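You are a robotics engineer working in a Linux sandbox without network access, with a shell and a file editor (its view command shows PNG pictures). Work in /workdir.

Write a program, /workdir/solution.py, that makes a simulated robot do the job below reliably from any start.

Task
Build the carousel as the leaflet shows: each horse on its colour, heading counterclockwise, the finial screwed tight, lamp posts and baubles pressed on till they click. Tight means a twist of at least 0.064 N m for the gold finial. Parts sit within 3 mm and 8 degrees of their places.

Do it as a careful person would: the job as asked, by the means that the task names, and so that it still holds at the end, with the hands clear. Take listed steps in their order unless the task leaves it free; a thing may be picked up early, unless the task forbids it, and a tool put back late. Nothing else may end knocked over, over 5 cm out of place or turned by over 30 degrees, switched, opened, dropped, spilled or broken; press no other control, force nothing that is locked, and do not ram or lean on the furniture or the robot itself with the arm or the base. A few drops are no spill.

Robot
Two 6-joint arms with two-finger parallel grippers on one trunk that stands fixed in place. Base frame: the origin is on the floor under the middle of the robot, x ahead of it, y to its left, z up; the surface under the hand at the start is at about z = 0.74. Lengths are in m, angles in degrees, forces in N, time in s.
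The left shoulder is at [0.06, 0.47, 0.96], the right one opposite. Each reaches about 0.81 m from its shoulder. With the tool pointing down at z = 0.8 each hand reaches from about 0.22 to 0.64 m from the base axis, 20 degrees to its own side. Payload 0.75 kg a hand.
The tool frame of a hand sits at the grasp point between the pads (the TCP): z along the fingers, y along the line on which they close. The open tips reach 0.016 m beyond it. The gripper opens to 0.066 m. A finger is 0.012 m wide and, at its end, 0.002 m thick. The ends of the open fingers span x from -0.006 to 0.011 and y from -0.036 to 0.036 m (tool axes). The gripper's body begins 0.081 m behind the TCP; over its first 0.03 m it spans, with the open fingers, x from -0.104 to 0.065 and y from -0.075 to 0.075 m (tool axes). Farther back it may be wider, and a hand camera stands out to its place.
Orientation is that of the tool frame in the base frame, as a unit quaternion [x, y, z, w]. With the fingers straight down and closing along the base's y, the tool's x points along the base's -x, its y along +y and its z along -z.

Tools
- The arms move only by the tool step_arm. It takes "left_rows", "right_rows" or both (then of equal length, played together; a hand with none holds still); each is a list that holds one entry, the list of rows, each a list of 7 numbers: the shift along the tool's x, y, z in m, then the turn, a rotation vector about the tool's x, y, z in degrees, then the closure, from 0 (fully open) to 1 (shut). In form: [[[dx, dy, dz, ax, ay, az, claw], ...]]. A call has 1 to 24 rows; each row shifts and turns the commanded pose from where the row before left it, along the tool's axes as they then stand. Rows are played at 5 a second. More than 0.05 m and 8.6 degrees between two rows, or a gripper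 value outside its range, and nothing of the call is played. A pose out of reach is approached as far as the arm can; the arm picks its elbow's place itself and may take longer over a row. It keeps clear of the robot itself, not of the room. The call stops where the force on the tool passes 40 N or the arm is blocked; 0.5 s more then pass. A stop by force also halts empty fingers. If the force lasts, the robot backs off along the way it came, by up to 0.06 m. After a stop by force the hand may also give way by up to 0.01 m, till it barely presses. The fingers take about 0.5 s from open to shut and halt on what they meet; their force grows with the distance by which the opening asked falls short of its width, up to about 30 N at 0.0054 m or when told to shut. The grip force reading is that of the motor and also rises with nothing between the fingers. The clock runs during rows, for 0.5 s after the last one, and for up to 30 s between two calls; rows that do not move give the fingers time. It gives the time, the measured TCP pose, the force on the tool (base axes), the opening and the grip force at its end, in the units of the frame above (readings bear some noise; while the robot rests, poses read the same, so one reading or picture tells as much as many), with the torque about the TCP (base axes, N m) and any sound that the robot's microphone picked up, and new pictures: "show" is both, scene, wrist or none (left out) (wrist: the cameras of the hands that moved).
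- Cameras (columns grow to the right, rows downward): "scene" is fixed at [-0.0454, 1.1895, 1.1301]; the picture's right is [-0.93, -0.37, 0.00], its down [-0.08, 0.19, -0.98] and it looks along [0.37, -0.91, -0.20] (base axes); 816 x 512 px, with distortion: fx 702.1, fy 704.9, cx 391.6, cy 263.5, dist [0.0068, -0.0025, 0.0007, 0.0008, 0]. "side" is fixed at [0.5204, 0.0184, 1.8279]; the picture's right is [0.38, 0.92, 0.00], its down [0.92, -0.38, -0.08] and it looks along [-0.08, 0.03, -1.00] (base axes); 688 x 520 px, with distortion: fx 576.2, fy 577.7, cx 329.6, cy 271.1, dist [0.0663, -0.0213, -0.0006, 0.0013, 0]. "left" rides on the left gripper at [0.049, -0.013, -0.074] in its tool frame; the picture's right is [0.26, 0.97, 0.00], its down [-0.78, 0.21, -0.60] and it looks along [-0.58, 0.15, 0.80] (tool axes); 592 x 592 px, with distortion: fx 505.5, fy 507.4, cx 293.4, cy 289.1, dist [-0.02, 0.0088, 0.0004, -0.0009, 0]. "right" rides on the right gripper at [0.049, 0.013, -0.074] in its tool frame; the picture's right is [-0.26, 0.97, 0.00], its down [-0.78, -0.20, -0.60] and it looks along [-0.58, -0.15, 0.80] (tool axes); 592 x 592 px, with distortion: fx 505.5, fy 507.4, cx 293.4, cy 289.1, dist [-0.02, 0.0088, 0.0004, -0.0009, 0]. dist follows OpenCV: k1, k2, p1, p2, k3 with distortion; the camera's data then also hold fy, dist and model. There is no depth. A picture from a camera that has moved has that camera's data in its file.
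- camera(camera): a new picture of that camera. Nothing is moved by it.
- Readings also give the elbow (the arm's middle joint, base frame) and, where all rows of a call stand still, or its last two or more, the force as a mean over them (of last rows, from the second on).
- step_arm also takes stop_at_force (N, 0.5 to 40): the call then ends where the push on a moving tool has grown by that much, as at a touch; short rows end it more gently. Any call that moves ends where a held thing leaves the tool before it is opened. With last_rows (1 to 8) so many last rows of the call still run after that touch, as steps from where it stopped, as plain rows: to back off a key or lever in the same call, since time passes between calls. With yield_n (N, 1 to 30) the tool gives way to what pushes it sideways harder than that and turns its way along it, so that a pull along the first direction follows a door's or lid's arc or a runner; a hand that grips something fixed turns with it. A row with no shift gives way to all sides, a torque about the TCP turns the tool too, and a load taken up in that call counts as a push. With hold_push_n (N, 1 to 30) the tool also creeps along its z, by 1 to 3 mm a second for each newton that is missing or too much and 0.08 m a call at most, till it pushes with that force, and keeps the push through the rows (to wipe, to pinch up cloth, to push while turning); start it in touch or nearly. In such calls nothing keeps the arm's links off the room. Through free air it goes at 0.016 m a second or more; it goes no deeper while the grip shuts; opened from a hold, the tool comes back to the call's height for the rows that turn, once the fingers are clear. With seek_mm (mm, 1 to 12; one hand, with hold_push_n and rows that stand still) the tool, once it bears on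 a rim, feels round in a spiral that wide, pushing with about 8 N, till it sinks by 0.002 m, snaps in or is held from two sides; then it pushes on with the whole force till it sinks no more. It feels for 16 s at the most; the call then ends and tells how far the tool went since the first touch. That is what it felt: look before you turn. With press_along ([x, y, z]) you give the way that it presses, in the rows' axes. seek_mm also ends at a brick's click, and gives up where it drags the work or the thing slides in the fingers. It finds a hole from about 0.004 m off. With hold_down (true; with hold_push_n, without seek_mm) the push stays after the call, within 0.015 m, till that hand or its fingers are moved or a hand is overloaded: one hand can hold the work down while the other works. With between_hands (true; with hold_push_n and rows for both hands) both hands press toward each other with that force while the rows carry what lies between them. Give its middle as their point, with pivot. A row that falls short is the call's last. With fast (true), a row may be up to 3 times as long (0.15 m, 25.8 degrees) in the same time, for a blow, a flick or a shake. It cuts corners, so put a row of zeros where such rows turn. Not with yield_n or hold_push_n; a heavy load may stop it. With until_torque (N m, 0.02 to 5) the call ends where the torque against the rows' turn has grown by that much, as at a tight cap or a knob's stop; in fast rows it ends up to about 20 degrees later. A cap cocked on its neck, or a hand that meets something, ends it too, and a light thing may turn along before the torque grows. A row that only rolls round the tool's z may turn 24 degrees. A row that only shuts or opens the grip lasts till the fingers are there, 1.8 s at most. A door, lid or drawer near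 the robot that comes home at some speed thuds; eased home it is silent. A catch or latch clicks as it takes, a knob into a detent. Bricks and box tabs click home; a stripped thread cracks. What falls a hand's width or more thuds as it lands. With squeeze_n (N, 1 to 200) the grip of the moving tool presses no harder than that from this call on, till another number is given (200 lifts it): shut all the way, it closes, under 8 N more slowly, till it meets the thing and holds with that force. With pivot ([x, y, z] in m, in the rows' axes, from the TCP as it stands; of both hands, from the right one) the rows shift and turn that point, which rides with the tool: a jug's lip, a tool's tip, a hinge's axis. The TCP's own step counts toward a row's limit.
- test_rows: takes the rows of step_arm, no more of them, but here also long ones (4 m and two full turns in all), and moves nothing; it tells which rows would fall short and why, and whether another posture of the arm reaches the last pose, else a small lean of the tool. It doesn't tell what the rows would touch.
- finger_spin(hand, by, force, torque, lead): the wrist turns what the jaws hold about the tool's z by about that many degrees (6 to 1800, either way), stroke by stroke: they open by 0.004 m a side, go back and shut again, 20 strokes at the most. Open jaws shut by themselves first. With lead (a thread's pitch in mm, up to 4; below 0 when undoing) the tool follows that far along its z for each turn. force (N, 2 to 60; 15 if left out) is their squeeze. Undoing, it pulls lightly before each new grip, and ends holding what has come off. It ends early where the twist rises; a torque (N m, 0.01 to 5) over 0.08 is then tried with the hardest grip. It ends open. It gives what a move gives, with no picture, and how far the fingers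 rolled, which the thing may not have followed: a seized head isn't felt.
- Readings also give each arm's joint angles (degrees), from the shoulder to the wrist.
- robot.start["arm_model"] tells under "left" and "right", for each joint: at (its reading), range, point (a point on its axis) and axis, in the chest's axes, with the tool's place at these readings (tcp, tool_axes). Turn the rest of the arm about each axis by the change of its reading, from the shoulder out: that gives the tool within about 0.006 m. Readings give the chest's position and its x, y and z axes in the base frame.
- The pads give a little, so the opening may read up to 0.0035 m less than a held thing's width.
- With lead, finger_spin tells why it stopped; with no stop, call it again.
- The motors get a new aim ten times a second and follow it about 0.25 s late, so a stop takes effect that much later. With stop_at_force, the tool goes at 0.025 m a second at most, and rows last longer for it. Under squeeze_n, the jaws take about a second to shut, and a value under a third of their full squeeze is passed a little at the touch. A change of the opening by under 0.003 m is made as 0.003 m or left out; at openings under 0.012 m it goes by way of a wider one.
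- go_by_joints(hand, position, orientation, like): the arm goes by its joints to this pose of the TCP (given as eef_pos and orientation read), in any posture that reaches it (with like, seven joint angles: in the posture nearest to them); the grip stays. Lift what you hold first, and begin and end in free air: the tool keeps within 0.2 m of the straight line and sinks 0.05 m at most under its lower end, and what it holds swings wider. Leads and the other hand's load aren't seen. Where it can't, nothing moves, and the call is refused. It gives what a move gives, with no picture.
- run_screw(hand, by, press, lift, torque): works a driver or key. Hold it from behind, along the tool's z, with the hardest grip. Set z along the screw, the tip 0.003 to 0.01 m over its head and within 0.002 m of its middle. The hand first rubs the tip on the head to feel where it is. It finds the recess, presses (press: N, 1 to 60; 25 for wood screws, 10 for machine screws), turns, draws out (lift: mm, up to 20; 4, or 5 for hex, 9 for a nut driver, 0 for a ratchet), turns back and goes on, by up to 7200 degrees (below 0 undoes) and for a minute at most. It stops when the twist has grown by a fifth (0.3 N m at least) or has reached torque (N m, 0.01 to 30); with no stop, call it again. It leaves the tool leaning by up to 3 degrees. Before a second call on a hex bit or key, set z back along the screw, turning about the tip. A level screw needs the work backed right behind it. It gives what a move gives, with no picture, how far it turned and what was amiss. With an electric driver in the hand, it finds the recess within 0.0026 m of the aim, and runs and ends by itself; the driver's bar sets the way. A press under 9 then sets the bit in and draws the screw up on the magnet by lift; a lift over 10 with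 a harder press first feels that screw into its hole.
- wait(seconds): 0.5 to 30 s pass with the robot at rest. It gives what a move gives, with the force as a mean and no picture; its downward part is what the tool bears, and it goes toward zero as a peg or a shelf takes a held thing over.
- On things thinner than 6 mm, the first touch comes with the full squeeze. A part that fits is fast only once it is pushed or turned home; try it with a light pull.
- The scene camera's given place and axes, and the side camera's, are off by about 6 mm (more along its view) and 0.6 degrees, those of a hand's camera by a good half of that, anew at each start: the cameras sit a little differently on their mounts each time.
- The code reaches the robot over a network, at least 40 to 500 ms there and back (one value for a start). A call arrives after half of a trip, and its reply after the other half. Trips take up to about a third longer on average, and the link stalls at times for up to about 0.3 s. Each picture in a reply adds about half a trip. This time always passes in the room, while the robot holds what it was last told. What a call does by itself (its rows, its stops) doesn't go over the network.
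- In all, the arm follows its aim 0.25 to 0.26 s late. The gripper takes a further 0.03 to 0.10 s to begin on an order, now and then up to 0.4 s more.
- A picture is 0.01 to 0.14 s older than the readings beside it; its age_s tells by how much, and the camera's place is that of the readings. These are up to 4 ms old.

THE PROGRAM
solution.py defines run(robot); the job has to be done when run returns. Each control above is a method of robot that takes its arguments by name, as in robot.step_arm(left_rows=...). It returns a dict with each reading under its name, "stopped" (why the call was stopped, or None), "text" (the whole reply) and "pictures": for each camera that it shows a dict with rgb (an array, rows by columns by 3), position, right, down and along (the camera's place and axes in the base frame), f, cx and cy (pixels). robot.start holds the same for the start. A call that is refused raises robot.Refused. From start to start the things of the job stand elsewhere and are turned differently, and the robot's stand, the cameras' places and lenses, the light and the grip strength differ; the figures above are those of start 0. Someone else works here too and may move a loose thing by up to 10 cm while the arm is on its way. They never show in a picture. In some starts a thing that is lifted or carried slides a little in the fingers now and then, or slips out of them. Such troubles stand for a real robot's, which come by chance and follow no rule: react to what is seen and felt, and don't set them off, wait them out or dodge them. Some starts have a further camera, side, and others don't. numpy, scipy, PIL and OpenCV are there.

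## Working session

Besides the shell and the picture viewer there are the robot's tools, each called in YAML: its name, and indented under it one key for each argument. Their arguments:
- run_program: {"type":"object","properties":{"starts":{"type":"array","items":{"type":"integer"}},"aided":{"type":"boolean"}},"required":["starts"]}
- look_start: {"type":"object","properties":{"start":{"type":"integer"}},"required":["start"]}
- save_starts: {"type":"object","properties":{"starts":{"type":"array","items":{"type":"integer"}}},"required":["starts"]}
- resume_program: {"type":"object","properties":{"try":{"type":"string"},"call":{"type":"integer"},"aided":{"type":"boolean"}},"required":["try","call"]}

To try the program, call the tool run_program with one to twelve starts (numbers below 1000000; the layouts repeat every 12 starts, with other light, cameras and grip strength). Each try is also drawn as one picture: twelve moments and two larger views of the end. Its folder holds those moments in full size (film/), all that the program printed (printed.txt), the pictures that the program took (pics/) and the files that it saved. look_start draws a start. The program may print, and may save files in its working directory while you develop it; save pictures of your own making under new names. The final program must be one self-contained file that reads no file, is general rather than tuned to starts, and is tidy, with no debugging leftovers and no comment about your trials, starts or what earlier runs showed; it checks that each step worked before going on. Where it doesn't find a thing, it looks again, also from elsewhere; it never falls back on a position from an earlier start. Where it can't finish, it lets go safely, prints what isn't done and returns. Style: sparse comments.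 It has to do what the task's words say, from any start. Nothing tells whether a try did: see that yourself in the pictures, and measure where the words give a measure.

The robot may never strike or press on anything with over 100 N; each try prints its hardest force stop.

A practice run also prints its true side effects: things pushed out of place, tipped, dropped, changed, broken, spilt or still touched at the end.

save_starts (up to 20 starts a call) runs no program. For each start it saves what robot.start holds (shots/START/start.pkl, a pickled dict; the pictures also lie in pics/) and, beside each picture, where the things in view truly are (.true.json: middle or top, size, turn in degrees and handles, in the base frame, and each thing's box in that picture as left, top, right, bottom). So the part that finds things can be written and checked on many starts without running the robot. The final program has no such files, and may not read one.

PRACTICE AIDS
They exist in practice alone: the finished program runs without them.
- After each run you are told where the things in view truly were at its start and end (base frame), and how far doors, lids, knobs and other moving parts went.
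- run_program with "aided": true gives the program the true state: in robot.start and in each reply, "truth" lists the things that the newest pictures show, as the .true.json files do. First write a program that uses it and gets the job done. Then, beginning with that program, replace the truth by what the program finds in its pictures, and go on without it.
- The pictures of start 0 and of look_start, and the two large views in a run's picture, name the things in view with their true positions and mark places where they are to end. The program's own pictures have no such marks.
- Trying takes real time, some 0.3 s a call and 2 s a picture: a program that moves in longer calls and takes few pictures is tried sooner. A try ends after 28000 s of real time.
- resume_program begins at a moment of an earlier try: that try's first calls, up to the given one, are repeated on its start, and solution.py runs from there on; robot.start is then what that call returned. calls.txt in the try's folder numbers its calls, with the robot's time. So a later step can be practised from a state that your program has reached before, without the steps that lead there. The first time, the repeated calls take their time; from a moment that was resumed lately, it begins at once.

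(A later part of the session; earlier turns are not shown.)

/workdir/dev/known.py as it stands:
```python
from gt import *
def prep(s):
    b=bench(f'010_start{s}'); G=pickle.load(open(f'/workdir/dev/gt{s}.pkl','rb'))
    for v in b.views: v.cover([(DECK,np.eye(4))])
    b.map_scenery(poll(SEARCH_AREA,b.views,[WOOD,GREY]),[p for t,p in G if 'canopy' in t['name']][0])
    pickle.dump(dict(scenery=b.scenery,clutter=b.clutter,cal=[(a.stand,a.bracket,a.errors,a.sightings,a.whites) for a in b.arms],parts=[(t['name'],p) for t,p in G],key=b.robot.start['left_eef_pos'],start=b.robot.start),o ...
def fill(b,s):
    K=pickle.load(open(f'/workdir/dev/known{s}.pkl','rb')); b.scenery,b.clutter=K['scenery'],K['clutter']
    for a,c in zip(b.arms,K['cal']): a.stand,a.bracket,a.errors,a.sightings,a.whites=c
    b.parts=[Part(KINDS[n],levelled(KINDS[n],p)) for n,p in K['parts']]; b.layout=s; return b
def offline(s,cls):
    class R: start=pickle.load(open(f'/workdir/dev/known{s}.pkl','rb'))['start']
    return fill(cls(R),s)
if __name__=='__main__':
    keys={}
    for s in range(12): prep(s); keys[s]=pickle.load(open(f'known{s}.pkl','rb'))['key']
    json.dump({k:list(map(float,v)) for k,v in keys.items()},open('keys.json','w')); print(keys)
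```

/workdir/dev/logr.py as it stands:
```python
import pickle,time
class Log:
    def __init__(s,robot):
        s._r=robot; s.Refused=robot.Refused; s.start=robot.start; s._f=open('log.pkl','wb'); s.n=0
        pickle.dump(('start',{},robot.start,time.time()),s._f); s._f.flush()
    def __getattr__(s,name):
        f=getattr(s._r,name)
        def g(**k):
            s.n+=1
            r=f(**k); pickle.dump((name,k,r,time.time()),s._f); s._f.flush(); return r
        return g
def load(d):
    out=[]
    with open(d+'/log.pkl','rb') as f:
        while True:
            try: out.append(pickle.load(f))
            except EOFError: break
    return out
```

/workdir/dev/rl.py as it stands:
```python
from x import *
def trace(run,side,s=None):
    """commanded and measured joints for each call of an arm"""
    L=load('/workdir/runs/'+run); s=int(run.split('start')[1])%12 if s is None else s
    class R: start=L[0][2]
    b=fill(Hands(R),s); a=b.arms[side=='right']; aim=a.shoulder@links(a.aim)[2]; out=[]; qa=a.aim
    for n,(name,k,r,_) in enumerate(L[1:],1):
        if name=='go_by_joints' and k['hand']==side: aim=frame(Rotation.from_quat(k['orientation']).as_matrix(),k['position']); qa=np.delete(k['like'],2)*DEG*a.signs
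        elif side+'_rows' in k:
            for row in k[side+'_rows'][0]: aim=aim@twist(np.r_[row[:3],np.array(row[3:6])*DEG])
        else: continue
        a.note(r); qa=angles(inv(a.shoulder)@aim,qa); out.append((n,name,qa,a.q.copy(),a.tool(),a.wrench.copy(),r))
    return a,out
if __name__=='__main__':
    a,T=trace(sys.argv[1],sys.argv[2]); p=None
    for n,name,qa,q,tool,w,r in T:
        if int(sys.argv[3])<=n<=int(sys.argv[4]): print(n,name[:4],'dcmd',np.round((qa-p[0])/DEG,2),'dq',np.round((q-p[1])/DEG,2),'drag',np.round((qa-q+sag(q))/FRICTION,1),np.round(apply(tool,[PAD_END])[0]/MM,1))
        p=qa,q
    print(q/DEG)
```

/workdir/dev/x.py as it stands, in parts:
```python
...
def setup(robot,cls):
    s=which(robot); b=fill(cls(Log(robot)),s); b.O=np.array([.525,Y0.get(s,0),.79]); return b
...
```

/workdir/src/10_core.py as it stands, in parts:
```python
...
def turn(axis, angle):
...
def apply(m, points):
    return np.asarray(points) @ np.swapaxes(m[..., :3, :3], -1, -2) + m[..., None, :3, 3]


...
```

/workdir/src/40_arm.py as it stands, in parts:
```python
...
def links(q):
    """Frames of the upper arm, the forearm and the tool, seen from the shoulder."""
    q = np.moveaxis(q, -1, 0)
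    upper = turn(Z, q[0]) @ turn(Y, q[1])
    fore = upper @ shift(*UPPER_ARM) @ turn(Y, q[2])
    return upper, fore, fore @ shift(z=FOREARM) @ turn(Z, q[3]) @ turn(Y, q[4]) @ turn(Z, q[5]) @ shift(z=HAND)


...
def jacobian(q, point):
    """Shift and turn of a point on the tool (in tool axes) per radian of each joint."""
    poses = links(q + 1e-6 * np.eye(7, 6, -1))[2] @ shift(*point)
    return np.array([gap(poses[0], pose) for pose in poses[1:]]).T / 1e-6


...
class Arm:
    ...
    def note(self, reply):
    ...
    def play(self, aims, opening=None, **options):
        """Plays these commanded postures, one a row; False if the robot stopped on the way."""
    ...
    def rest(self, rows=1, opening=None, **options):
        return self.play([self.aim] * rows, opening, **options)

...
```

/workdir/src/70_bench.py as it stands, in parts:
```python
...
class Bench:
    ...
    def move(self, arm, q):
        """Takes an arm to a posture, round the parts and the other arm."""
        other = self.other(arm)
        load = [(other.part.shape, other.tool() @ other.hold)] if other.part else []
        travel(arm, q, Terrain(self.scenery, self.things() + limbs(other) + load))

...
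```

```bash
cd /workdir && ls runs; for r in 006 007 008 009; do for d in runs/${r}_*; do echo == $d; head -c 1500 $d/printed.txt; break; done; done
```

```text
003_start0
004_start0
004_start1
004_start4
005_start0
005_start1
005_start4
006_start4
007_start0
007_start1
007_start4
008_start0
008_start1
008_start4
009_start1
009_start4
010_start0
010_start1
010_start10
010_start11
010_start2
010_start3
010_start4
010_start5
010_start6
010_start7
010_start8
010_start9
011_start0
011_start4
== runs/006_start4
== runs/007_start0
start e [ 0.13 -1.49  2.68 -0.09 -1.04 -0.16] dq [0. 0. 0. 0. 0. 0.] [ 0.3 -0.3 -0.7]
step+0.25 e [ 0.32 -3.05  7.96 -0.09 -4.67 -0.28] dq [ 0.25 -1.37  5.43  0.06 -3.58 -0.04] [ 7.8 10.7 -1.5]
step+0.25 e [ 0.34 -3.52  5.81 -0.19 -2.95 -0.34] dq [ 0.34 -1.65  3.41  0.03 -1.81 -0.02] [-5.9 -6.5  0.2]
step+0.25 e [-0.28 -1.83  2.52 -0.13 -1.22 -0.33] dq [-0.23  0.24  0.26  0.15 -0.03  0.08] [-3.5 -4.7  1.7]
step+0.25 e [ 0.2  -2.48  4.9   0.01 -2.89 -0.24] dq [ 0.32 -0.21  2.78  0.36 -1.65  0.25] [ 3.   3.5 -1.3]
step+0.25 e [ 0.18 -3.36  5.24 -0.12 -2.56 -0.24] dq [ 0.35 -0.89  3.26  0.28 -1.27  0.33] [-1.8 -0.7  1.2]
step+0.25 e [ 0.06 -2.14  4.44 -0.15 -2.59 -0.33] dq [ 0.3   0.53  2.6   0.32 -1.25  0.32] [ 5.9  7.6 -1.1]
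step+0.25 e [ 0.02 -2.78  4.52 -0.21 -2.44  0.01] dq [ 0.31  0.07  2.82  0.33 -1.06  0.75] [2.7 3.4 1. ]
step+0.25 e [-0.01 -3.19  5.34 -0.22 -2.62  0.01] dq [ 0.35 -0.14  3.78  0.37 -1.19  0.83] [-5.7 -8.  -1.1]
step+0.25 e [-0.12 -3.6   6.04 -0.08 -3.51 -0.29] dq [ 0.29 -0.35  4.62  0.58 -2.03  0.61] [2.8 3.8 1.4]
step+0.25 e [-0.14 -3.73  6.01 -0.04 -3.26 -0.3 ] dq [ 0.33 -0.29  4.73  0.67 -1.73  0.68] [-5.3 -6.8  0.3]
step+0.25 e [-0.16 -2.83  3.98  0.04 -2.2  -0.31] dq [ 0.37  0.81  2.84  0.81 -0.62  0.76] [-0.8 -1.9  0.8]
step+0.25 e [-0.17 -1.96  2.47  0.04 -1.32 -0.41] dq [0.42 1.88 1.47 0.88 0.31 0.74] [-1.  -2.9  0.9]
step+0.25 e [-0.17 -2.46  2.96  0.21 -1.97 -0.49] dq [ 0.49  1.58  2.09  1.11 -0.29  0.75] [1.3 1.  1.2]
step+0.25 e [-0.16 -2.89 == runs/008_start0
start e [ 0.1  -0.84  0.72 -0.09  0.06  0.2 ] dq [0. 0. 0. 0. 0. 0.] [-7.4 -6.8 -0.7]
[39.51 26.84 82.65  1.96 43.04  0.68]
step+0.25 e [ 0.12 -0.78  0.2  -0.32 -0.46  0.24] dq [ 0.07  0.26 -0.38 -0.16 -0.47  0.12] [-3.8 -2.4  1.6]
step+0.25 e [ 0.   -0.68  0.03  0.05 -0.27  0.01] dq [ 0.02  0.56 -0.41  0.26 -0.23 -0.02] [-2.5 -2.9  0.7]
step+0.25 e [-0.03 -0.75 -0.17 -0.03 -0.27  0.11] dq [ 0.04  0.69 -0.47  0.25 -0.19  0.16] [-0.8 -0.3  2.7]
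step+0.25 e [-0.14 -0.68 -0.28 -0.12 -0.2  -0.22] dq [-0.    0.96 -0.45  0.22 -0.06 -0.1 ] [ 0.8 -0.6  2.6]
step+0.25 e [-0.22 -0.84 -0.09  0.22 -0.46 -0.42] dq [-0.02  0.99 -0.11  0.62 -0.28 -0.21] [1.2 1.3 3.5]
step+0.25 e [-0.22 -0.9  -0.13 -0.34 -0.52 -0.01] dq [ 0.04  1.13 -0.02  0.13 -0.28  0.28] [ 1.5 -0.3  2.5]
step+0.25 e [-0.27 -0.73 -0.2   0.16 -0.07 -0.11] dq [0.04 1.5  0.05 0.69 0.21 0.27] [-1.6 -1.3  1.7]
step+0.25 e [-0.24 -0.77 -0.15 -0.29 -0.02  0.27] dq [0.14 1.65 0.24 0.3  0.31 0.73] [-1.7 -5.1  0.6]
step+0.25 e [-0.21 -0.7  -0.47 -0.12  0.05  0.07] dq [0.23 1.92 0.06 0.53 0.43 0.61] [-2.2 -1.7  1.7]
step+0.25 e [-0.25 -0.56 -0.72 -0.02  0.09 -0.09] dq [ 0.24  2.25 -0.06  0.7   0.52  0.53] [-0.9 -2.   1.5]
step+0.25 e [-0.14 -0.55 -0.55 -0.19 -0.12  0.19] dq [0.41 2.46 0.26 0.59 0.35 0.9 ] [-0.8 -1.6  1.8]
step+0.25 e [-0.22 -0.61 -0.64  0.03 -0.18 -0.07] dq [0.4  2.61 0.3  0.87 0.34 0.72] [1.5 0.7 3.2]
step+0.25 e [-0.27 -0.55 -0.7  -0.26  0.11  0.17] dq [0.4  2.86 0.38 0.64 0.68 1.05] [ 0.8 -1.   2.3]
step+0.25 e [-== runs/009_start1
start e [ 0.05 -0.84  0.47  0.16  0.41 -0.29] dq [0. 0. 0. 0. 0. 0.] [-8.4 -7.  -0.6]
[39.42 29.25 78.37 -0.29 49.35  1.06]
d6 e [-0.08 -0.08 -0.06 -0.35  0.08  0.23] dq [ 0.17  0.49  0.18 -1.26  0.72  0.54] [ 2.1  0.2 -0.8]
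d6 e [ 0.22  0.02  0.23  0.04 -0.26 -0.11] dq [-0.16  0.43  0.48  0.25 -0.24  0.28] [ 0.3  1.6 -1.3]
d6 e [ 0.25  0.29  0.06 -0.11 -0.13  0.01] dq [-0.26  0.18 -0.28  0.31 -0.1  -0.19] [ 7.9  6.4 -1. ]
d6 e [ 0.2   0.07  0.2   0.17 -0.26 -0.12] dq [-0.35 -0.11  0.2  -0.03  0.65  0.59] [ 1.8  1.8 -0.5]
d6 e [0.17 0.27 0.05 0.1  0.29 0.03] dq [-1.73 -1.05 -0.08 -0.2   0.44  0.18] [ 0.1 -0.2 -1.2]
d6 e [-0.01 -0.09  0.07 -0.3   0.07  0.04] dq [ 1.47 -0.87 -0.19  1.13  0.52  0.51] [-2.4 -3.  -1.7]
d6 e [ 0.12  0.24 -0.09 -0.08  0.31  0.02] dq [-0.24 -0.92  0.03 -0.01 -0.55 -0.46] [-2.3 -1.2 -2.9]
d6 e [-0.15 -0.17  0.13  0.01  0.28 -0.04] dq [-0.2  -0.83  0.06  0.08  0.3  -0.39] [ 0.  -0.1 -1.9]
d6 e [-0.11 -0.06  0.12 -0.25 -0.03  0.04] dq [ 0.31  0.57  0.34 -0.82  0.48 -0.31] [-0.3 -0.4 -1.4]
d6 e [-0.04  0.24 -0.3  -0.26 -0.02  0.11] dq [ 0.57 -0.51  0.34 -0.27 -0.89 -0.11] [ 6.4  4.8 -1.4]
d10 e [ 0.22 -0.25 -0.19  0.07  0.04 -0.  ] dq [ 0.26 -0.06 -0.88 -0.71  0.18 -0.33] [0.  0.8 0.8]
d10 e [ 0.08 -0.01 -0.   -0.   -0.04  0.14] dq [ 0.24  0.52 -1.16  0.17  0.82 -0.06] [ 1.6  0.9 -1.1]
d10 e [ 0.27 -0.01  0.   -0.39  0.04  0.55] dq [-0.3   0.51  0.18  0.24 -0.2  -0.49] [-0.6 -0.5 -1. ]
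d10 e [-0.01 -0.07 -0.14 -0.08  0.04  0.01] dq [-0.09 -0.38  0.41  0.
```

```bash
cd /workdir/dev && cat fr3.py fr4.py; python3 - <<'EOF'
from rl import *
for run in ('009_start4',):
    a,T=trace(run,'right'); L=load('/workdir/runs/'+run); print(len(T))
    for n,name,qa,q,tool,w,r in T[-34:]:
        k=L[n][1]
        print(n,len(k.get('right_rows',[[]])[0]),np.round(qa/DEG,2),np.round((q-qa)/DEG,2),r['right_eef_pos'],r['right_contact_force'])
    print(np.round(L[n][1]['right_rows'][0],4))
EOF
```

```text
from exp import *
import re,collections
q0=np.array([39.89,28.41,79.92,-1.1,46.69,2.47])*DEG
J=kin.fk('right',q0,True)[1]; R=kin.Rz(-q0[0])
for d in sys.argv[1:]:
    E=collections.defaultdict(list)
    for l in open(f'../runs/{d}/printed.txt'):
        m=re.match(r'(\S+) e \[(.*?)\]',l)
        if m: E[m[1]].append(np.array(m[2].split(),float))
    for k,e in E.items():
        e=np.array(e); p=(e*DEG)@J[:3].T@R.T*1000
        print(k,len(e),'mean',e.mean(0),'sd',e.std(0),' mm mean',p.mean(0),'sd',p.std(0))
from exp import *
for d in sys.argv[1:]:
    L=load('../runs/'+d); h='right'; rows=[]
    for name,k,r,t in L[1:]:
        if name=='go_by_joints' and k['hand']==h: aim=frame(Rotation.from_quat(k['orientation']).as_matrix(),k['position'])
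        if name=='step_arm':
            for row in k[h+'_rows'][0]: aim=aim@twist(np.r_[row[:3],np.array(row[3:6])*DEG])
            q=kin.q6(r[h+'_joint angles'])+np.array([0,-.08,.13,0,-.06,.07])*DEG; qa=kin.ik(h,aim,q); J=kin.fk(h,q,True)[1]
            rows.append([(q-qa)/DEG,J.T@np.r_[r[h+'_contact_force'],r[h+'_moment']],sag(q)/DEG])
    E,Tq,S=np.array(rows).transpose(1,0,2)
    print(d)
    for j in range(6):
        b,a=np.polyfit(Tq[:,j],E[:,j],1); print('  ',j,'deg/Nm %.2f zero %.2f sag %.2f corr %.2f tau range %.2f %.2f res %.2f'%(b,a,S[:,j].mean(),np.corrcoef(Tq[:,j],E[:,j])[0,1],*np.percentile(Tq[:,j],[10,90]),(E[:,j]-a-b*Tq[:,j]).std()))
62
30 10 [40.2  26.68 81.78  0.46 43.58  6.34] [-0.21  0.84  0.   -0.03  0.56 -0.14] [0.4916, -0.1066, 0.9206] [-1.4, -1.9, 2.1]
31 10 [40.88 26.7  82.93  1.   41.96  6.17] [-0.2   0.67  0.01 -0.24  0.19  0.19] [0.4872, -0.1004, 0.9177] [0.7, 0.4, 2.5]
32 10 [41.38 26.77 81.29  0.23 44.97  7.18] [-0.24  0.54  0.37  0.09 -0.1  -0.49] [0.4833, -0.0992, 0.9224] [0.3, -1.8, 1.7]
33 10 [40.68 27.07 82.61  1.42 43.18  7.01] [-0.27  0.7  -0.03  0.09  0.3  -0.12] [0.4857, -0.1027, 0.9141] [1.1, -0.3, 2.6]
34 4 [39.85 25.13 81.01  0.37 41.58  6.91] [ 0.38  2.33  0.76 -0.22  0.54  0.52] [0.4954, -0.1012, 0.9246] [0.5, 1.1, -3.7]
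35 5 [40.46 25.12 80.21  0.51 42.74  6.03] [0.21 2.15 1.11 0.45 0.2  0.04] [0.4911, -0.0966, 0.9281] [0.3, 0.8, -4.9]
36 5 [39.57 24.96 79.83 -0.13 44.41  6.75] [ 0.31  2.25  1.14 -0.06  0.08  0.46] [0.4956, -0.1067, 0.9284] [1.6, 1.2, -4.2]
37 5 [40.08 25.17 79.86  0.86 44.77  4.69] [0.28 2.24 0.92 0.17 0.34 0.31] [0.4897, -0.1014, 0.9267] [1.0, 1.3, -4.8]
38 4 [40.55 23.71 80.23  0.62 42.68  4.76] [0.25 2.23 0.72 0.25 0.56 0.13] [0.4914, -0.0948, 0.9434] [-0.5, 0.7, -3.7]
39 5 [39.86 25.81 80.14  1.29 43.09  7.04] [0.26 2.25 0.99 0.03 0.24 0.66] [0.4935, -0.1006, 0.9208] [0.5, 0.7, -3.1]
40 5 [39.82 25.37 80.91  0.57 44.94  7.36] [0.23 2.36 0.83 0.34 0.38 0.07] [0.4877, -0.1076, 0.917] [1.0, 0.8, -3.7]
41 4 [40.11 25.09 79.65 -0.18 43.64  5.75] [ 0.46  2.19  1.01 -0.14  0.37  0.96] [0.4936, -0.0998, 0.9306] [0.4, 0.8, -4.0]
42 5 [39.7  25.21 80.82 -0.6  42.92  6.61] [ 0.24  2.27  0.86  0.42  0.29 -0.07] [0.4955, -0.1059, 0.9232] [0.2, 1.5, -3.4]
43 5 [40.32 24.84 81.39 -0.12 43.47  4.54] [0.29 2.45 0.52 0.15 0.64 0.11] [0.4881, -0.1029, 0.9222] [0.6, 1.5, -4.3]
44 7 [40.32 25.2  81.23  0.85 43.71  5.93] [ 0.22  2.31  0.91  0.4   0.38 -0.01] [0.4856, -0.1019, 0.9185] [0.3, 1.1, -3.2]
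45 6 [40.57 25.1  80.38  0.4  44.21  6.48] [0.33 2.04 1.28 0.22 0.2  0.38] [0.4855, -0.0994, 0.9248] [0.2, 0.3, -4.6]
46 7 [41.09 25.17 81.38 -0.09 44.09  5.93] [0.34 2.2  0.87 0.23 0.47 0.18] [0.4802, -0.0987, 0.9184] [1.5, 0.8, -4.2]
47 7 [40.97 25.65 80.19  0.79 43.92  5.63] [0.39 2.21 0.63 0.23 0.51 0.24] [0.4845, -0.093, 0.923] [3.6, 3.1, -2.9]
48 7 [39.56 24.59 82.45  0.48 44.36  5.04] [0.3  2.23 0.73 0.09 0.4  0.42] [0.4859, -0.1126, 0.9175] [3.3, 3.7, -3.6]
49 6 [39.01 25.13 80.41  0.95 42.97  6.23] [ 0.33  2.44  0.34  0.2   0.83 -0.06] [0.4993, -0.1064, 0.9275] [0.4, 0.9, -4.4]
50 7 [40.83 24.61 81.15 -0.29 43.92  6.11] [0.38 2.23 0.98 0.12 0.14 0.26] [0.484, -0.0992, 0.9252] [0.1, 0.7, -4.7]
51 7 [40.98 24.76 80.63  1.12 42.85  5.85] [ 0.44  2.2   0.87 -0.02  0.27  0.64] [0.485, -0.0915, 0.9297] [2.4, 2.3, -4.2]
52 7 [39.16 24.76 80.99  0.87 45.49  6.82] [ 0.42  2.29  0.85 -0.11  0.26  0.72] [0.4898, -0.1122, 0.9224] [0.0, 1.4, -4.8]
53 7 [40.67 25.12 80.3   0.48 42.08  7.01] [ 0.41  2.43  0.66 -0.16  0.44  0.5 ] [0.4916, -0.0928, 0.9284] [0.8, 2.0, -3.7]
54 7 [39.77 26.07 81.3   1.49 44.94  6.24] [-0.18  0.62  0.09 -0.09  0.02 -0.25] [0.4925, -0.1078, 0.9302] [0.5, -0.3, 2.0]
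55 7 [40.54 26.75 80.92  0.99 44.08  5.42] [-0.12  0.67  0.07  0.02  0.14 -0.04] [0.4907, -0.0999, 0.9267] [-0.4, -1.0, 2.3]
56 8 [41.   25.7  81.77  0.13 43.48  6.01] [-0.15  0.64  0.12 -0.43  0.02 -0.03] [0.4889, -0.1001, 0.9326] [1.4, 1.0, 2.7]
57 7 [40.72 25.92 81.47  1.95 43.56  6.47] [ 0.02  0.71 -0.04 -0.47  0.14  0.14] [0.4879, -0.0967, 0.9325] [1.3, 0.6, 2.2]
58 7 [40.69 26.38 81.94  0.4  44.54  6.54] [-0.2   0.64 -0.01 -0.2   0.36 -0.31] [0.4867, -0.1051, 0.9234] [0.2, 0.0, 3.3]
59 7 [39.57 27.75 81.54  0.66 43.41  6.16] [-0.15  0.68  0.12 -0.27  0.04 -0.15] [0.4969, -0.1097, 0.9135] [1.0, -0.9, 2.9]
60 7 [40.15 26.9  82.38 -0.07 43.81  7.33] [-0.14  0.46  0.53 -0.29 -0.18 -0.15] [0.4898, -0.1103, 0.9157] [1.7, 0.4, 3.0]
61 7 [40.35 27.06 82.73  1.1  44.38  6.46] [-0.06  0.69 -0.06 -0.11  0.29 -0.06] [0.4841, -0.1073, 0.9118] [0.1, -1.3, 2.3]
62 8 [41.46 27.5  81.1   1.24 43.24  7.25] [-0.17  0.82 -0.37 -0.15  0.56 -0.41] [0.4864, -0.092, 0.9201] [0.7, -0.5, 1.8]
63 8 [40.69 26.66 81.32 -0.41 44.58  6.41] [-0.19  0.8  -0.1  -0.09  0.46 -0.05] [0.4898, -0.1045, 0.9235] [-1.7, -2.0, 1.8]
[[-0.02 -0.01 -0.02  0.75 -3.47 -1.19  0.  ]
 [-0.02 -0.01 -0.02  0.9  -3.45 -1.17  0.  ]
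 [-0.02 -0.01 -0.02  1.06 -3.43 -1.16  0.  ]
 [ 0.   -0.    0.    0.    0.    0.    0.  ]
 [ 0.02  0.01  0.02 -0.46  3.11  0.58  0.  ]
 [ 0.02  0.01  0.02 -0.38  3.11  0.58  0.  ]
 [ 0.02  0.    0.02 -0.31  3.12  0.58  0.  ]
 [ 0.01  0.    0.01 -0.13  1.56  0.29  0.  ]]
```

```bash
cd /workdir && cat > solution.py <<'EOF'
import sys; sys.path.insert(0,'/workdir/dev')
from x import *
def run(robot):
    b=setup(robot,Hands); a=b.arms[1]
    q=np.array([52,43,68,-63,42,-82.])*DEG
    b.move(a,q); a.play([a.q-sag(a.q)]*2); q=a.q.copy(); c=a.aim.copy()
    def rep(tag):
        print(tag,np.round((a.q-q)/DEG,2),np.round((apply(a.tool(),[PAD_END])-apply(a.tool(q),[PAD_END]))[0]@turn(Z,q[0])[:3,:3]/MM,1),np.round(a.wrench[:3]@turn(Z,q[0])[:3,:3],1),np.round(a.wrench[3:],2))
    for i in range(5): a.rest(1); rep('zero1')
    for i in range(4): a.rest(5); rep('zero5')
    for i in range(6): a.play([a.aim+1e-5*(-1)**i]); rep('tiny1')
    for i in range(6): a.play([a.aim+np.array([0,.2,0,0,0,0])*DEG*(-1)**i]); rep('small1')
    for i in range(6): a.play([a.aim+np.array([0,.2,0,0,0,0])*DEG*(-1)**i]*4); rep('small+3still')
    for i in range(4): a.note(b.robot.wait(seconds=1)); rep('wait')
    for i in range(12): a.play([a.aim+np.array([0,.3,0,0,0,0])*DEG]); rep('shoulder')
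EOF
```

```text
(no output)
```

run_program:
  starts: [4]
  aided: true

```text
start 4: the program ran to its end; ended at 50 s after 45 calls; force stops 0; side effects: none; picture: runs/012_start4/film.png
truly, at the start (base frame, m): pink horse middle [0.403, -0.268, 0.784], turned 68.0 degrees; teal horse middle [0.465, -0.145, 0.789], turned -90.0 degrees; purple horse middle [0.53, -0.145, 0.789], turned -90.0 degrees; white horse middle [0.53, -0.23, 0.789], turned -90.0 degrees; lower column middle [0.329, -0.373, 0.765], turned -146.0 degrees; upper column middle [0.341, -0.063, 0.792], turned 151.0 degrees; striped canopy middle [0.51, 0.18, 0.775], turned -90.0 degrees; lamp post middle [0.656, -0.185, 0.753], turned -60.0 degrees; lamp post middle [0.625, -0.068, 0.759], turned -22.0 degrees; lamp post middle [0.64, -0.222, 0.759], turned -74.0 degrees; lamp post middle [0.615, -0.302, 0.759], turned -3.0 degrees; gold finial middle [0.475, 0.308, 0.764], turned -32.0 degrees; purple bauble middle [0.611, 0.281, 0.76], turned 17.0 degrees; purple bauble middle [0.564, 0.297, 0.76], turned 66.0 degrees; purple bauble middle [0.682, 0.232, 0.748], turned 82.0 degrees; purple bauble middle [0.637, 0.094, 0.76], turned -37.0 degrees
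truly, at the end (base frame, m): pink horse middle [0.403, -0.268, 0.784], turned 68.0 degrees; teal horse middle [0.465, -0.145, 0.789], turned -90.0 degrees; purple horse middle [0.53, -0.145, 0.789], turned -90.0 degrees; white horse middle [0.53, -0.23, 0.789], turned -90.0 degrees; lower column middle [0.329, -0.373, 0.765], turned -146.0 degrees; upper column middle [0.341, -0.063, 0.792], turned 151.0 degrees; striped canopy middle [0.51, 0.18, 0.775], turned -90.0 degrees; lamp post middle [0.656, -0.185, 0.753], turned -60.0 degrees; lamp post middle [0.625, -0.068, 0.759], turned -22.0 degrees; lamp post middle [0.64, -0.222, 0.759], turned -74.0 degrees; lamp post middle [0.615, -0.302, 0.759], turned -3.0 degrees; gold finial middle [0.475, 0.308, 0.764], turned -32.0 degrees; purple bauble middle [0.611, 0.281, 0.76], turned 17.0 degrees; purple bauble middle [0.564, 0.297, 0.76], turned 66.0 degrees; purple bauble middle [0.682, 0.232, 0.748], turned 82.0 degrees; purple bauble middle [0.637, 0.094, 0.76], turned -37.0 degrees
0.14  0.42] [ 0.   0.  -0.1] [ 5.4 -0.3 -1.4] [ 0.03 -0.07  0.07]
small1 [-0.02 -0.04  0.11 -0.1  -0.14  0.42] [ 0.   0.  -0.1] [ 6.8 -0.9  1.1] [-0.07  0.08 -0.07]
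small1 [-0.02 -0.04  0.11 -0.1  -0.14  0.42] [ 0.   0.  -0.1] [ 5.2  0.2 -0.5] [ 0.   -0.03  0.04]
small+3still [-0.02 -0.04  0.11 -0.1  -0.14  0.42] [ 0.   0.  -0.1] [ 7.1 -0.2  0.3] [-0.07  0.05 -0.07]
small+3still [-0.02 -0.04  0.11 -0.1  -0.14  0.42] [ 0.   0.  -0.1] [ 6.3  0.3 -1.3] [-0.01 -0.06  0.06]
small+3still [-0.03 -0.06  0.39 -0.19 -0.28  0.39] [-0.6  0.2 -1.6] [ 4.1 -0.  -0.6] [-0.08  0.    0.01]
small+3still [-0.01 -0.07  0.45 -0.24 -0.24  0.57] [-0.9  0.2 -1.8] [ 4.2  1.  -1.9] [ 0.08 -0.05  0.07]
small+3still [ 0.01  0.01  0.23 -0.01  0.    0.36] [-0.9  0.1 -1.7] [ 7.  -0.2 -1.4] [-0.06  0.04 -0.07]
small+3still [-0.02 -0.07  0.42 -0.22 -0.23  0.53] [-0.8  0.1 -1.7] [ 4.8  0.5 -2.6] [ 0.04 -0.05  0.05]
wait [-0.02 -0.07  0.42 -0.22 -0.23  0.53] [-0.8  0.1 -1.7] [ 5.1  0.  -1.3] [-0.01 -0.04  0.08]
wait [-0.02 -0.07  0.42 -0.22 -0.23  0.53] [-0.8  0.1 -1.7] [ 3.9 -0.3 -2. ] [ 0.05 -0.04  0.02]
wait [-0.02 -0.07  0.42 -0.22 -0.23  0.53] [-0.8  0.1 -1.7] [ 4.9  0.8 -2.4] [ 0.03 -0.02  0.05]
wait [-0.02 -0.07  0.42 -0.22 -0.23  0.53] [-0.8  0.1 -1.7] [ 4.1  0.5 -1.9] [ 0.04 -0.04  0.06]
shoulder [-0.03 -0.04  0.34 -0.15 -0.21  0.44] [-0.6  0.  -1.5] [ 7.2  0.  -0.6] [-0.04  0.01 -0.08]
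shoulder [-0.03 -0.07  0.41 -0.22 -0.34  0.57] [-0.5  0.2 -1.6] [ 1.  -0.1  0.8] [-0.12 -0.02 -0.05]
shoulder [-0.03 -0.04  0.35  0.19 -0.29  0.36] [-0.8  0.5 -2.4] [-4.4 -0.9  1.3] [ 0.02  0.02 -0.01]
shoulder [-0.01  0.26  0.33  0.44 -0.06  0.04] [-1.7  0.5 -6.2] [-8.6  0.5  1. ] [ 0.12 -0.04  0.06]
shoulder [-0.02  0.5   0.29  0.27 -0.01  0.07] [-1.8  0.  -8.3] [-4.8 -0.3  2.4] [-0.05  0.05 -0.06]
shoulder [0.   0.88 0.26 0.19 0.09 0.1 ] [ -2.2  -0.  -12.3] [-6.6 -0.   2.2] [-0.06  0.02 -0.03]
shoulder [ 0.01  1.12  0.4  -0.02 -0.04  0.34] [ -2.5   0.1 -15.5] [-7.  -0.3  1.4] [-0.05  0.04  0.02]
shoulder [0.01 1.5  0.29 0.2  0.02 0.24] [ -2.8   0.1 -19.5] [-6.  -0.2  2. ] [-0.09  0.05 -0.07]
shoulder [-0.    1.77  0.24  0.14 -0.    0.36] [ -2.8  -0.  -22.1] [-6.6 -0.7  2.1] [-0.03 -0.04  0.05]
shoulder [-0.01  2.    0.36  0.04 -0.13  0.49] [ -3.2   0.1 -25.4] [-4.4  0.3  2.2] [-0.01  0.08  0.02]
shoulder [0.04 2.42 0.27 0.42 0.39 0.22] [ -5.   -0.3 -30.2] [-10.4  -0.7   1.3] [ 0.07 -0.02  0.06]
shoulder [-0.04  2.5   0.4   0.2   0.03  0.32] [ -4.6  -0.5 -31.5] [-4.3 -1.2  3.3] [-0.07  0.05 -0.05]
```

```bash
cd /workdir && head -20 runs/012_start4/printed.txt
```

```text
zero1 [0. 0. 0. 0. 0. 0.] [0. 0. 0.] [ 5.7  0.3 -1.1] [-0.07 -0.08  0.06]
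zero1 [0. 0. 0. 0. 0. 0.] [0. 0. 0.] [ 6.  -0.4 -1. ] [-0.09 -0.06  0.05]
zero1 [0. 0. 0. 0. 0. 0.] [0. 0. 0.] [ 6.1  0.1 -1.1] [-0.08 -0.09  0.08]
zero1 [0. 0. 0. 0. 0. 0.] [0. 0. 0.] [ 5.8 -0.3 -0.3] [-0.07 -0.08  0.08]
zero1 [0. 0. 0. 0. 0. 0.] [0. 0. 0.] [ 5.6 -0.6 -0.4] [-0.1  -0.06  0.05]
zero5 [0. 0. 0. 0. 0. 0.] [0. 0. 0.] [ 6.3 -0.6 -0.9] [-0.07 -0.05  0.07]
zero5 [0. 0. 0. 0. 0. 0.] [0. 0. 0.] [ 6.1 -0.5 -1. ] [-0.08 -0.05  0.05]
zero5 [0. 0. 0. 0. 0. 0.] [0. 0. 0.] [ 6.2  0.1 -0.7] [-0.09 -0.07  0.07]
zero5 [0. 0. 0. 0. 0. 0.] [0. 0. 0.] [ 6.5  0.5 -1. ] [-0.09 -0.09  0.05]
tiny1 [0. 0. 0. 0. 0. 0.] [0. 0. 0.] [ 6.5 -0.  -1.5] [-0.08 -0.06  0.03]
tiny1 [0. 0. 0. 0. 0. 0.] [0. 0. 0.] [ 5.9 -0.1 -0.7] [-0.09 -0.08  0.06]
tiny1 [0. 0. 0. 0. 0. 0.] [0. 0. 0.] [ 6.2 -0.3 -0.8] [-0.09 -0.06  0.03]
tiny1 [0. 0. 0. 0. 0. 0.] [0. 0. 0.] [ 6.2  0.2 -1. ] [-0.08 -0.08  0.06]
tiny1 [0. 0. 0. 0. 0. 0.] [0. 0. 0.] [ 5.  -0.2 -1.6] [-0.1  -0.06  0.07]
tiny1 [0. 0. 0. 0. 0. 0.] [0. 0. 0.] [ 5.4 -0.3 -0.2] [-0.12 -0.06  0.08]
small1 [-0.02 -0.04  0.11 -0.1  -0.14  0.42] [ 0.   0.  -0.1] [ 8.2 -0.5  0.2] [-0.06  0.06 -0.03]
small1 [-0.02 -0.04  0.11 -0.1  -0.14  0.42] [ 0.   0.  -0.1] [ 5.2  0.3 -1.8] [-0.02 -0.04  0.05]
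small1 [-0.02 -0.04  0.11 -0.1  -0.14  0.42] [ 0.   0.  -0.1] [6.8 0.5 0.4] [-0.1   0.07 -0.09]
small1 [-0.02 -0.04  0.11 -0.1  -0.14  0.42] [ 0.   0.  -0.1] [ 5.4 -0.3 -1.4] [ 0.03 -0.07  0.07]
small1 [-0.02 -0.04  0.11 -0.1  -0.14  0.42] [ 0.   0.  -0.1] [ 6.8 -0.9  1.1] [-0.07  0.08 -0.07]
```

```bash
cd /workdir/dev && python3 - <<'EOF'
from rl import *
for run,lo in (('012_start4',3),('009_start4',44),('011_start4',23)):
    a,T=trace(run,'right'); print(run); R=[]
    for n,name,qa,q,tool,w,r in T:
        if n<lo or (run[:3]=='011' and n>30): continue
        J=jacobian(q,np.zeros(3)); qt=q-sag(q)-COMPLIANCE*(w@J)
        R.append((n,(qt-qa),J@(qt-qa),(a.shoulder@links(qa)[2])[:3,3]))
    m=np.mean([x[1] for x in R],0); mc=np.mean([x[2] for x in R],0)
    for n,e,c,p in R[-22:]:
        print(n,np.round((e-m)/DEG,2),np.round((c-mc)[:3]/MM,1),np.round((c-mc)[3:]/DEG,2),np.round(p/MM,1))
EOF
```

```text
012_start4
20 [-0.48  0.27  0.35 -0.01  0.24  0.12] [ 2.8 -6.2 -5.5] [-0.54  0.39 -0.74] [551.6 -31.1 938.1]
21 [-0.18 -0.01  0.02 -0.12  0.17  0.1 ] [ 1.5 -2.2  0.2] [-0.08 -0.07 -0.33] [551.6 -31.1 940.4]
22 [0.06 0.49 0.47 0.1  0.16 0.08] [-1.9 -1.7 -9. ] [-0.73  0.67 -0.14] [551.6 -31.1 938.1]
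23 [-0.33  0.23  0.12 -0.09  0.17  0.11] [ 2.2 -3.9 -3.3] [-0.33  0.17 -0.49] [551.6 -31.1 940.4]
24 [-0.25  0.26  0.38  0.02  0.23  0.08] [ 0.9 -4.2 -5.7] [-0.55  0.42 -0.49] [551.6 -31.1 938.1]
25 [-0.47  0.02  0.1  -0.1   0.27  0.18] [ 3.5 -5.3 -0.7] [-0.15  0.02 -0.76] [551.6 -31.1 940.4]
26 [-0.15 -0.07  0.26 -0.19 -0.12  0.21] [ 0.8 -1.7 -0.6] [-0.02 -0.01 -0.1 ] [551.6 -31.1 938.1]
27 [-0.56 -0.2   0.19 -0.43  0.08  0.13] [ 4.5 -5.6  1.8] [-0.18 -0.32 -0.54] [551.6 -31.1 940.4]
28 [-0.21 -0.19  0.22 -0.04  0.35  0.01] [ 1.3 -3.6  0.6] [-0.24 -0.   -0.5 ] [551.6 -31.1 938.1]
29 [-0.41 -0.41  0.09 -0.41  0.07  0.15] [ 3.6 -3.8  4.8] [ 0.1  -0.48 -0.4 ] [551.6 -31.1 940.4]
34 [-0.34 -0.08  0.49 -0.1   0.18  0.03] [ 1.6 -5.  -2.3] [-0.46  0.18 -0.46] [551.6 -31.2 937. ]
35 [ 0.14 -0.12  0.22 -0.19 -0.46  0.4 ] [-1.5  2.2  0.3] [ 0.4  -0.05  0.37] [551.5 -31.3 933.6]
36 [ 0.79 -0.31 -0.19  0.04 -0.84 -0.08] [-5.7 10.4  5. ] [ 0.82 -0.31  1.52] [551.4 -31.4 930.2]
37 [ 0.53 -0.45 -0.6   0.06 -0.8  -0.51] [-2.7  9.4  9.3] [ 0.89 -0.67  1.45] [551.3 -31.5 926.8]
38 [ 0.64 -0.1  -0.16  0.17 -0.6  -0.3 ] [-4.9  8.1  2. ] [ 0.39 -0.07  1.24] [551.2 -31.7 923.4]
39 [ 0.66 -0.13 -0.37  0.02 -0.61 -0.19] [-4.3  9.   4.1] [ 0.59 -0.32  1.27] [551.  -31.8 920. ]
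40 [ 0.79 -0.45 -0.4  -0.26 -0.77  0.1 ] [-4.6 11.   8.5] [ 1.04 -0.72  1.46] [550.9 -32.  916.6]
41 [ 0.73 -0.2  -0.35  0.02 -0.68 -0.06] [-4.8  9.9  4.7] [ 0.78 -0.34  1.31] [550.8 -32.2 913.2]
42 [ 0.86 -0.17 -0.4   0.04 -0.7   0.14] [-5.6 11.2  4.7] [ 0.98 -0.32  1.34] [550.6 -32.4 909.9]
43 [ 0.35 -0.19 -0.08 -0.11 -0.59  0.15] [-2.3  5.5  3. ] [ 0.6  -0.24  0.79] [550.4 -32.6 906.5]
44 [ 1.17 -0.49 -0.84  0.04 -0.59 -0.21] [-6.5 15.2 11.2] [ 1.24 -0.81  1.75] [550.3 -32.8 903.1]
45 [ 0.91  0.01  0.12  0.24 -0.57  0.  ] [-7.7  9.4 -1.2] [0.36 0.24 1.27] [550.1 -33.1 899.7]
009_start4
44 [-0.1   0.2   0.11  0.36 -0.05 -0.28] [-0.3 -0.4 -2.6] [-0.01  0.33  0.03] [ 492.6 -100.1  947.9]
45 [ 0.22 -0.48  0.18  0.12 -0.39 -0.16] [-1.1  2.3  4.1] [ 0.48 -0.49  0.31] [493.5 -97.5 953.9]
46 [ 0.39 -0.15  0.01  0.24  0.07 -0.24] [-3.   3.2  1.3] [0.14 0.03 0.53] [487.8 -97.3 946.6]
47 [ 0.33  0.2   0.26  0.16  0.43 -0.26] [-4.5  0.9 -4.4] [-0.56  0.69  0.52] [491.5 -92.8 950.1]
48 [-0.03  0.09  0.3  -0.03  0.32  0.03] [-1.7 -1.9 -3.3] [-0.47  0.54 -0.04] [ 492.4 -111.3  944.7]
49 [ 0.09 -0.   -0.65  0.11  0.34 -0.49] [0.8 2.2 3.8] [ 0.11 -0.33  0.5 ] [ 505.5 -106.3  955.6]
50 [ 0.14 -0.24 -0.05 -0.01 -0.36 -0.24] [0.2 2.  3.3] [ 0.33 -0.57  0.37] [491.  -98.5 954. ]
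51 [ 0.32 -0.19  0.13 -0.1  -0.04  0.14] [-2.2  1.9  1.1] [ 0.04 -0.09  0.23] [492.  -91.2 958. ]
52 [-0.03 -0.18 -0.14 -0.22 -0.17  0.37] [1.6 0.2 2.9] [ 0.27 -0.41 -0.3 ] [ 496.7 -111.6  950.9]
53 [-0.04  0.21 -0.1  -0.31  0.1   0.14] [ 0.8 -0.8 -1.5] [-0.3   0.   -0.06] [497.8 -92.3 958.1]
54 [-0.2  -0.09  0.    0.1  -0.19  0.04] [ 1.6 -0.9  1.2] [ 0.26 -0.14 -0.27] [ 491.8 -105.8  936.9]
55 [-0.15  0.05 -0.06  0.22 -0.12  0.24] [ 1.2 -0.3  0.1] [ 0.33  0.1  -0.44] [490.8 -98.3 934. ]
56 [-0.31  0.07  0.25 -0.26 -0.08  0.31] [ 1.7 -3.4 -2.2] [-0.23  0.11 -0.5 ] [487.9 -97.6 939.7]
57 [-0.05  0.07  0.02 -0.36  0.04  0.29] [ 0.7 -1.2 -0.9] [-0.24 -0.03 -0.19] [487.7 -95.7 939.5]
58 [-0.37  0.3   0.13 -0.05  0.25 -0.02] [ 1.3 -3.9 -4.1] [-0.48  0.47 -0.34] [ 486.2 -102.3  930.2]
59 [ 0.11  0.12  0.11 -0.03 -0.2  -0.01] [-0.6  0.8 -1.6] [-0.05  0.    0.13] [ 496.5 -107.3  921.1]
60 [-0.09 -0.04  0.68 -0.07 -0.3   0.16] [-1.1 -2.3 -3.5] [-0.21  0.25 -0.21] [ 490.3 -107.2  923.4]
61 [ 0.09  0.06 -0.18  0.09  0.03  0.14] [-0.1  1.3  0.5] [ 0.17  0.03 -0.07] [ 484.5 -105.9  918.6]
62 [-0.09  0.01 -0.51  0.04  0.3  -0.17] [1.6 0.4 2.8] [ 0.11 -0.17  0.05] [485.5 -90.2 926.8]
63 [-0.22  0.02 -0.48  0.02  0.02  0.03] [ 3.1 -0.2  3. ] [ 0.32 -0.33 -0.26] [ 489.5 -102.   931.4]
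011_start4
23 [-0.07  0.27 -0.07 -0.11  0.01  0.03] [ 0.5 -0.8 -2.3] [-0.19  0.04 -0.04] [555.  -38.5 850. ]
24 [ 0.11 -0.01  0.2  -0.1   0.06  0.18] [-1.2  0.  -1. ] [-0.1   0.05 -0.  ] [554.4 -39.  848.8]
25 [ 0.28  0.1  -0.25  0.04 -0.03 -0.17] [-1.6  3.3  0.5] [ 0.03 -0.07  0.39] [555.  -38.2 849.5]
26 [ 0.02  0.02 -0.27  0.42 -0.09 -0.42] [-0.   1.4  0.8] [0.15 0.11 0.14] [554.8 -38.7 849.7]
27 [-0.05 -0.08  0.01  0.07  0.07  0.02] [ 0.4 -0.6  0.7] [ 0.07  0.   -0.15] [554.5 -39.  849.2]
28 [-0.33 -0.3   0.49  0.11 -0.04 -0.09] [ 1.2 -4.   0. ] [-0.14  0.19 -0.29] [555.1 -38.9 849.4]
30 [ 0.03  0.01 -0.11 -0.43  0.02  0.45] [0.7 0.7 1.4] [ 0.19 -0.34 -0.04] [555.3 -40.4 846.6]
```

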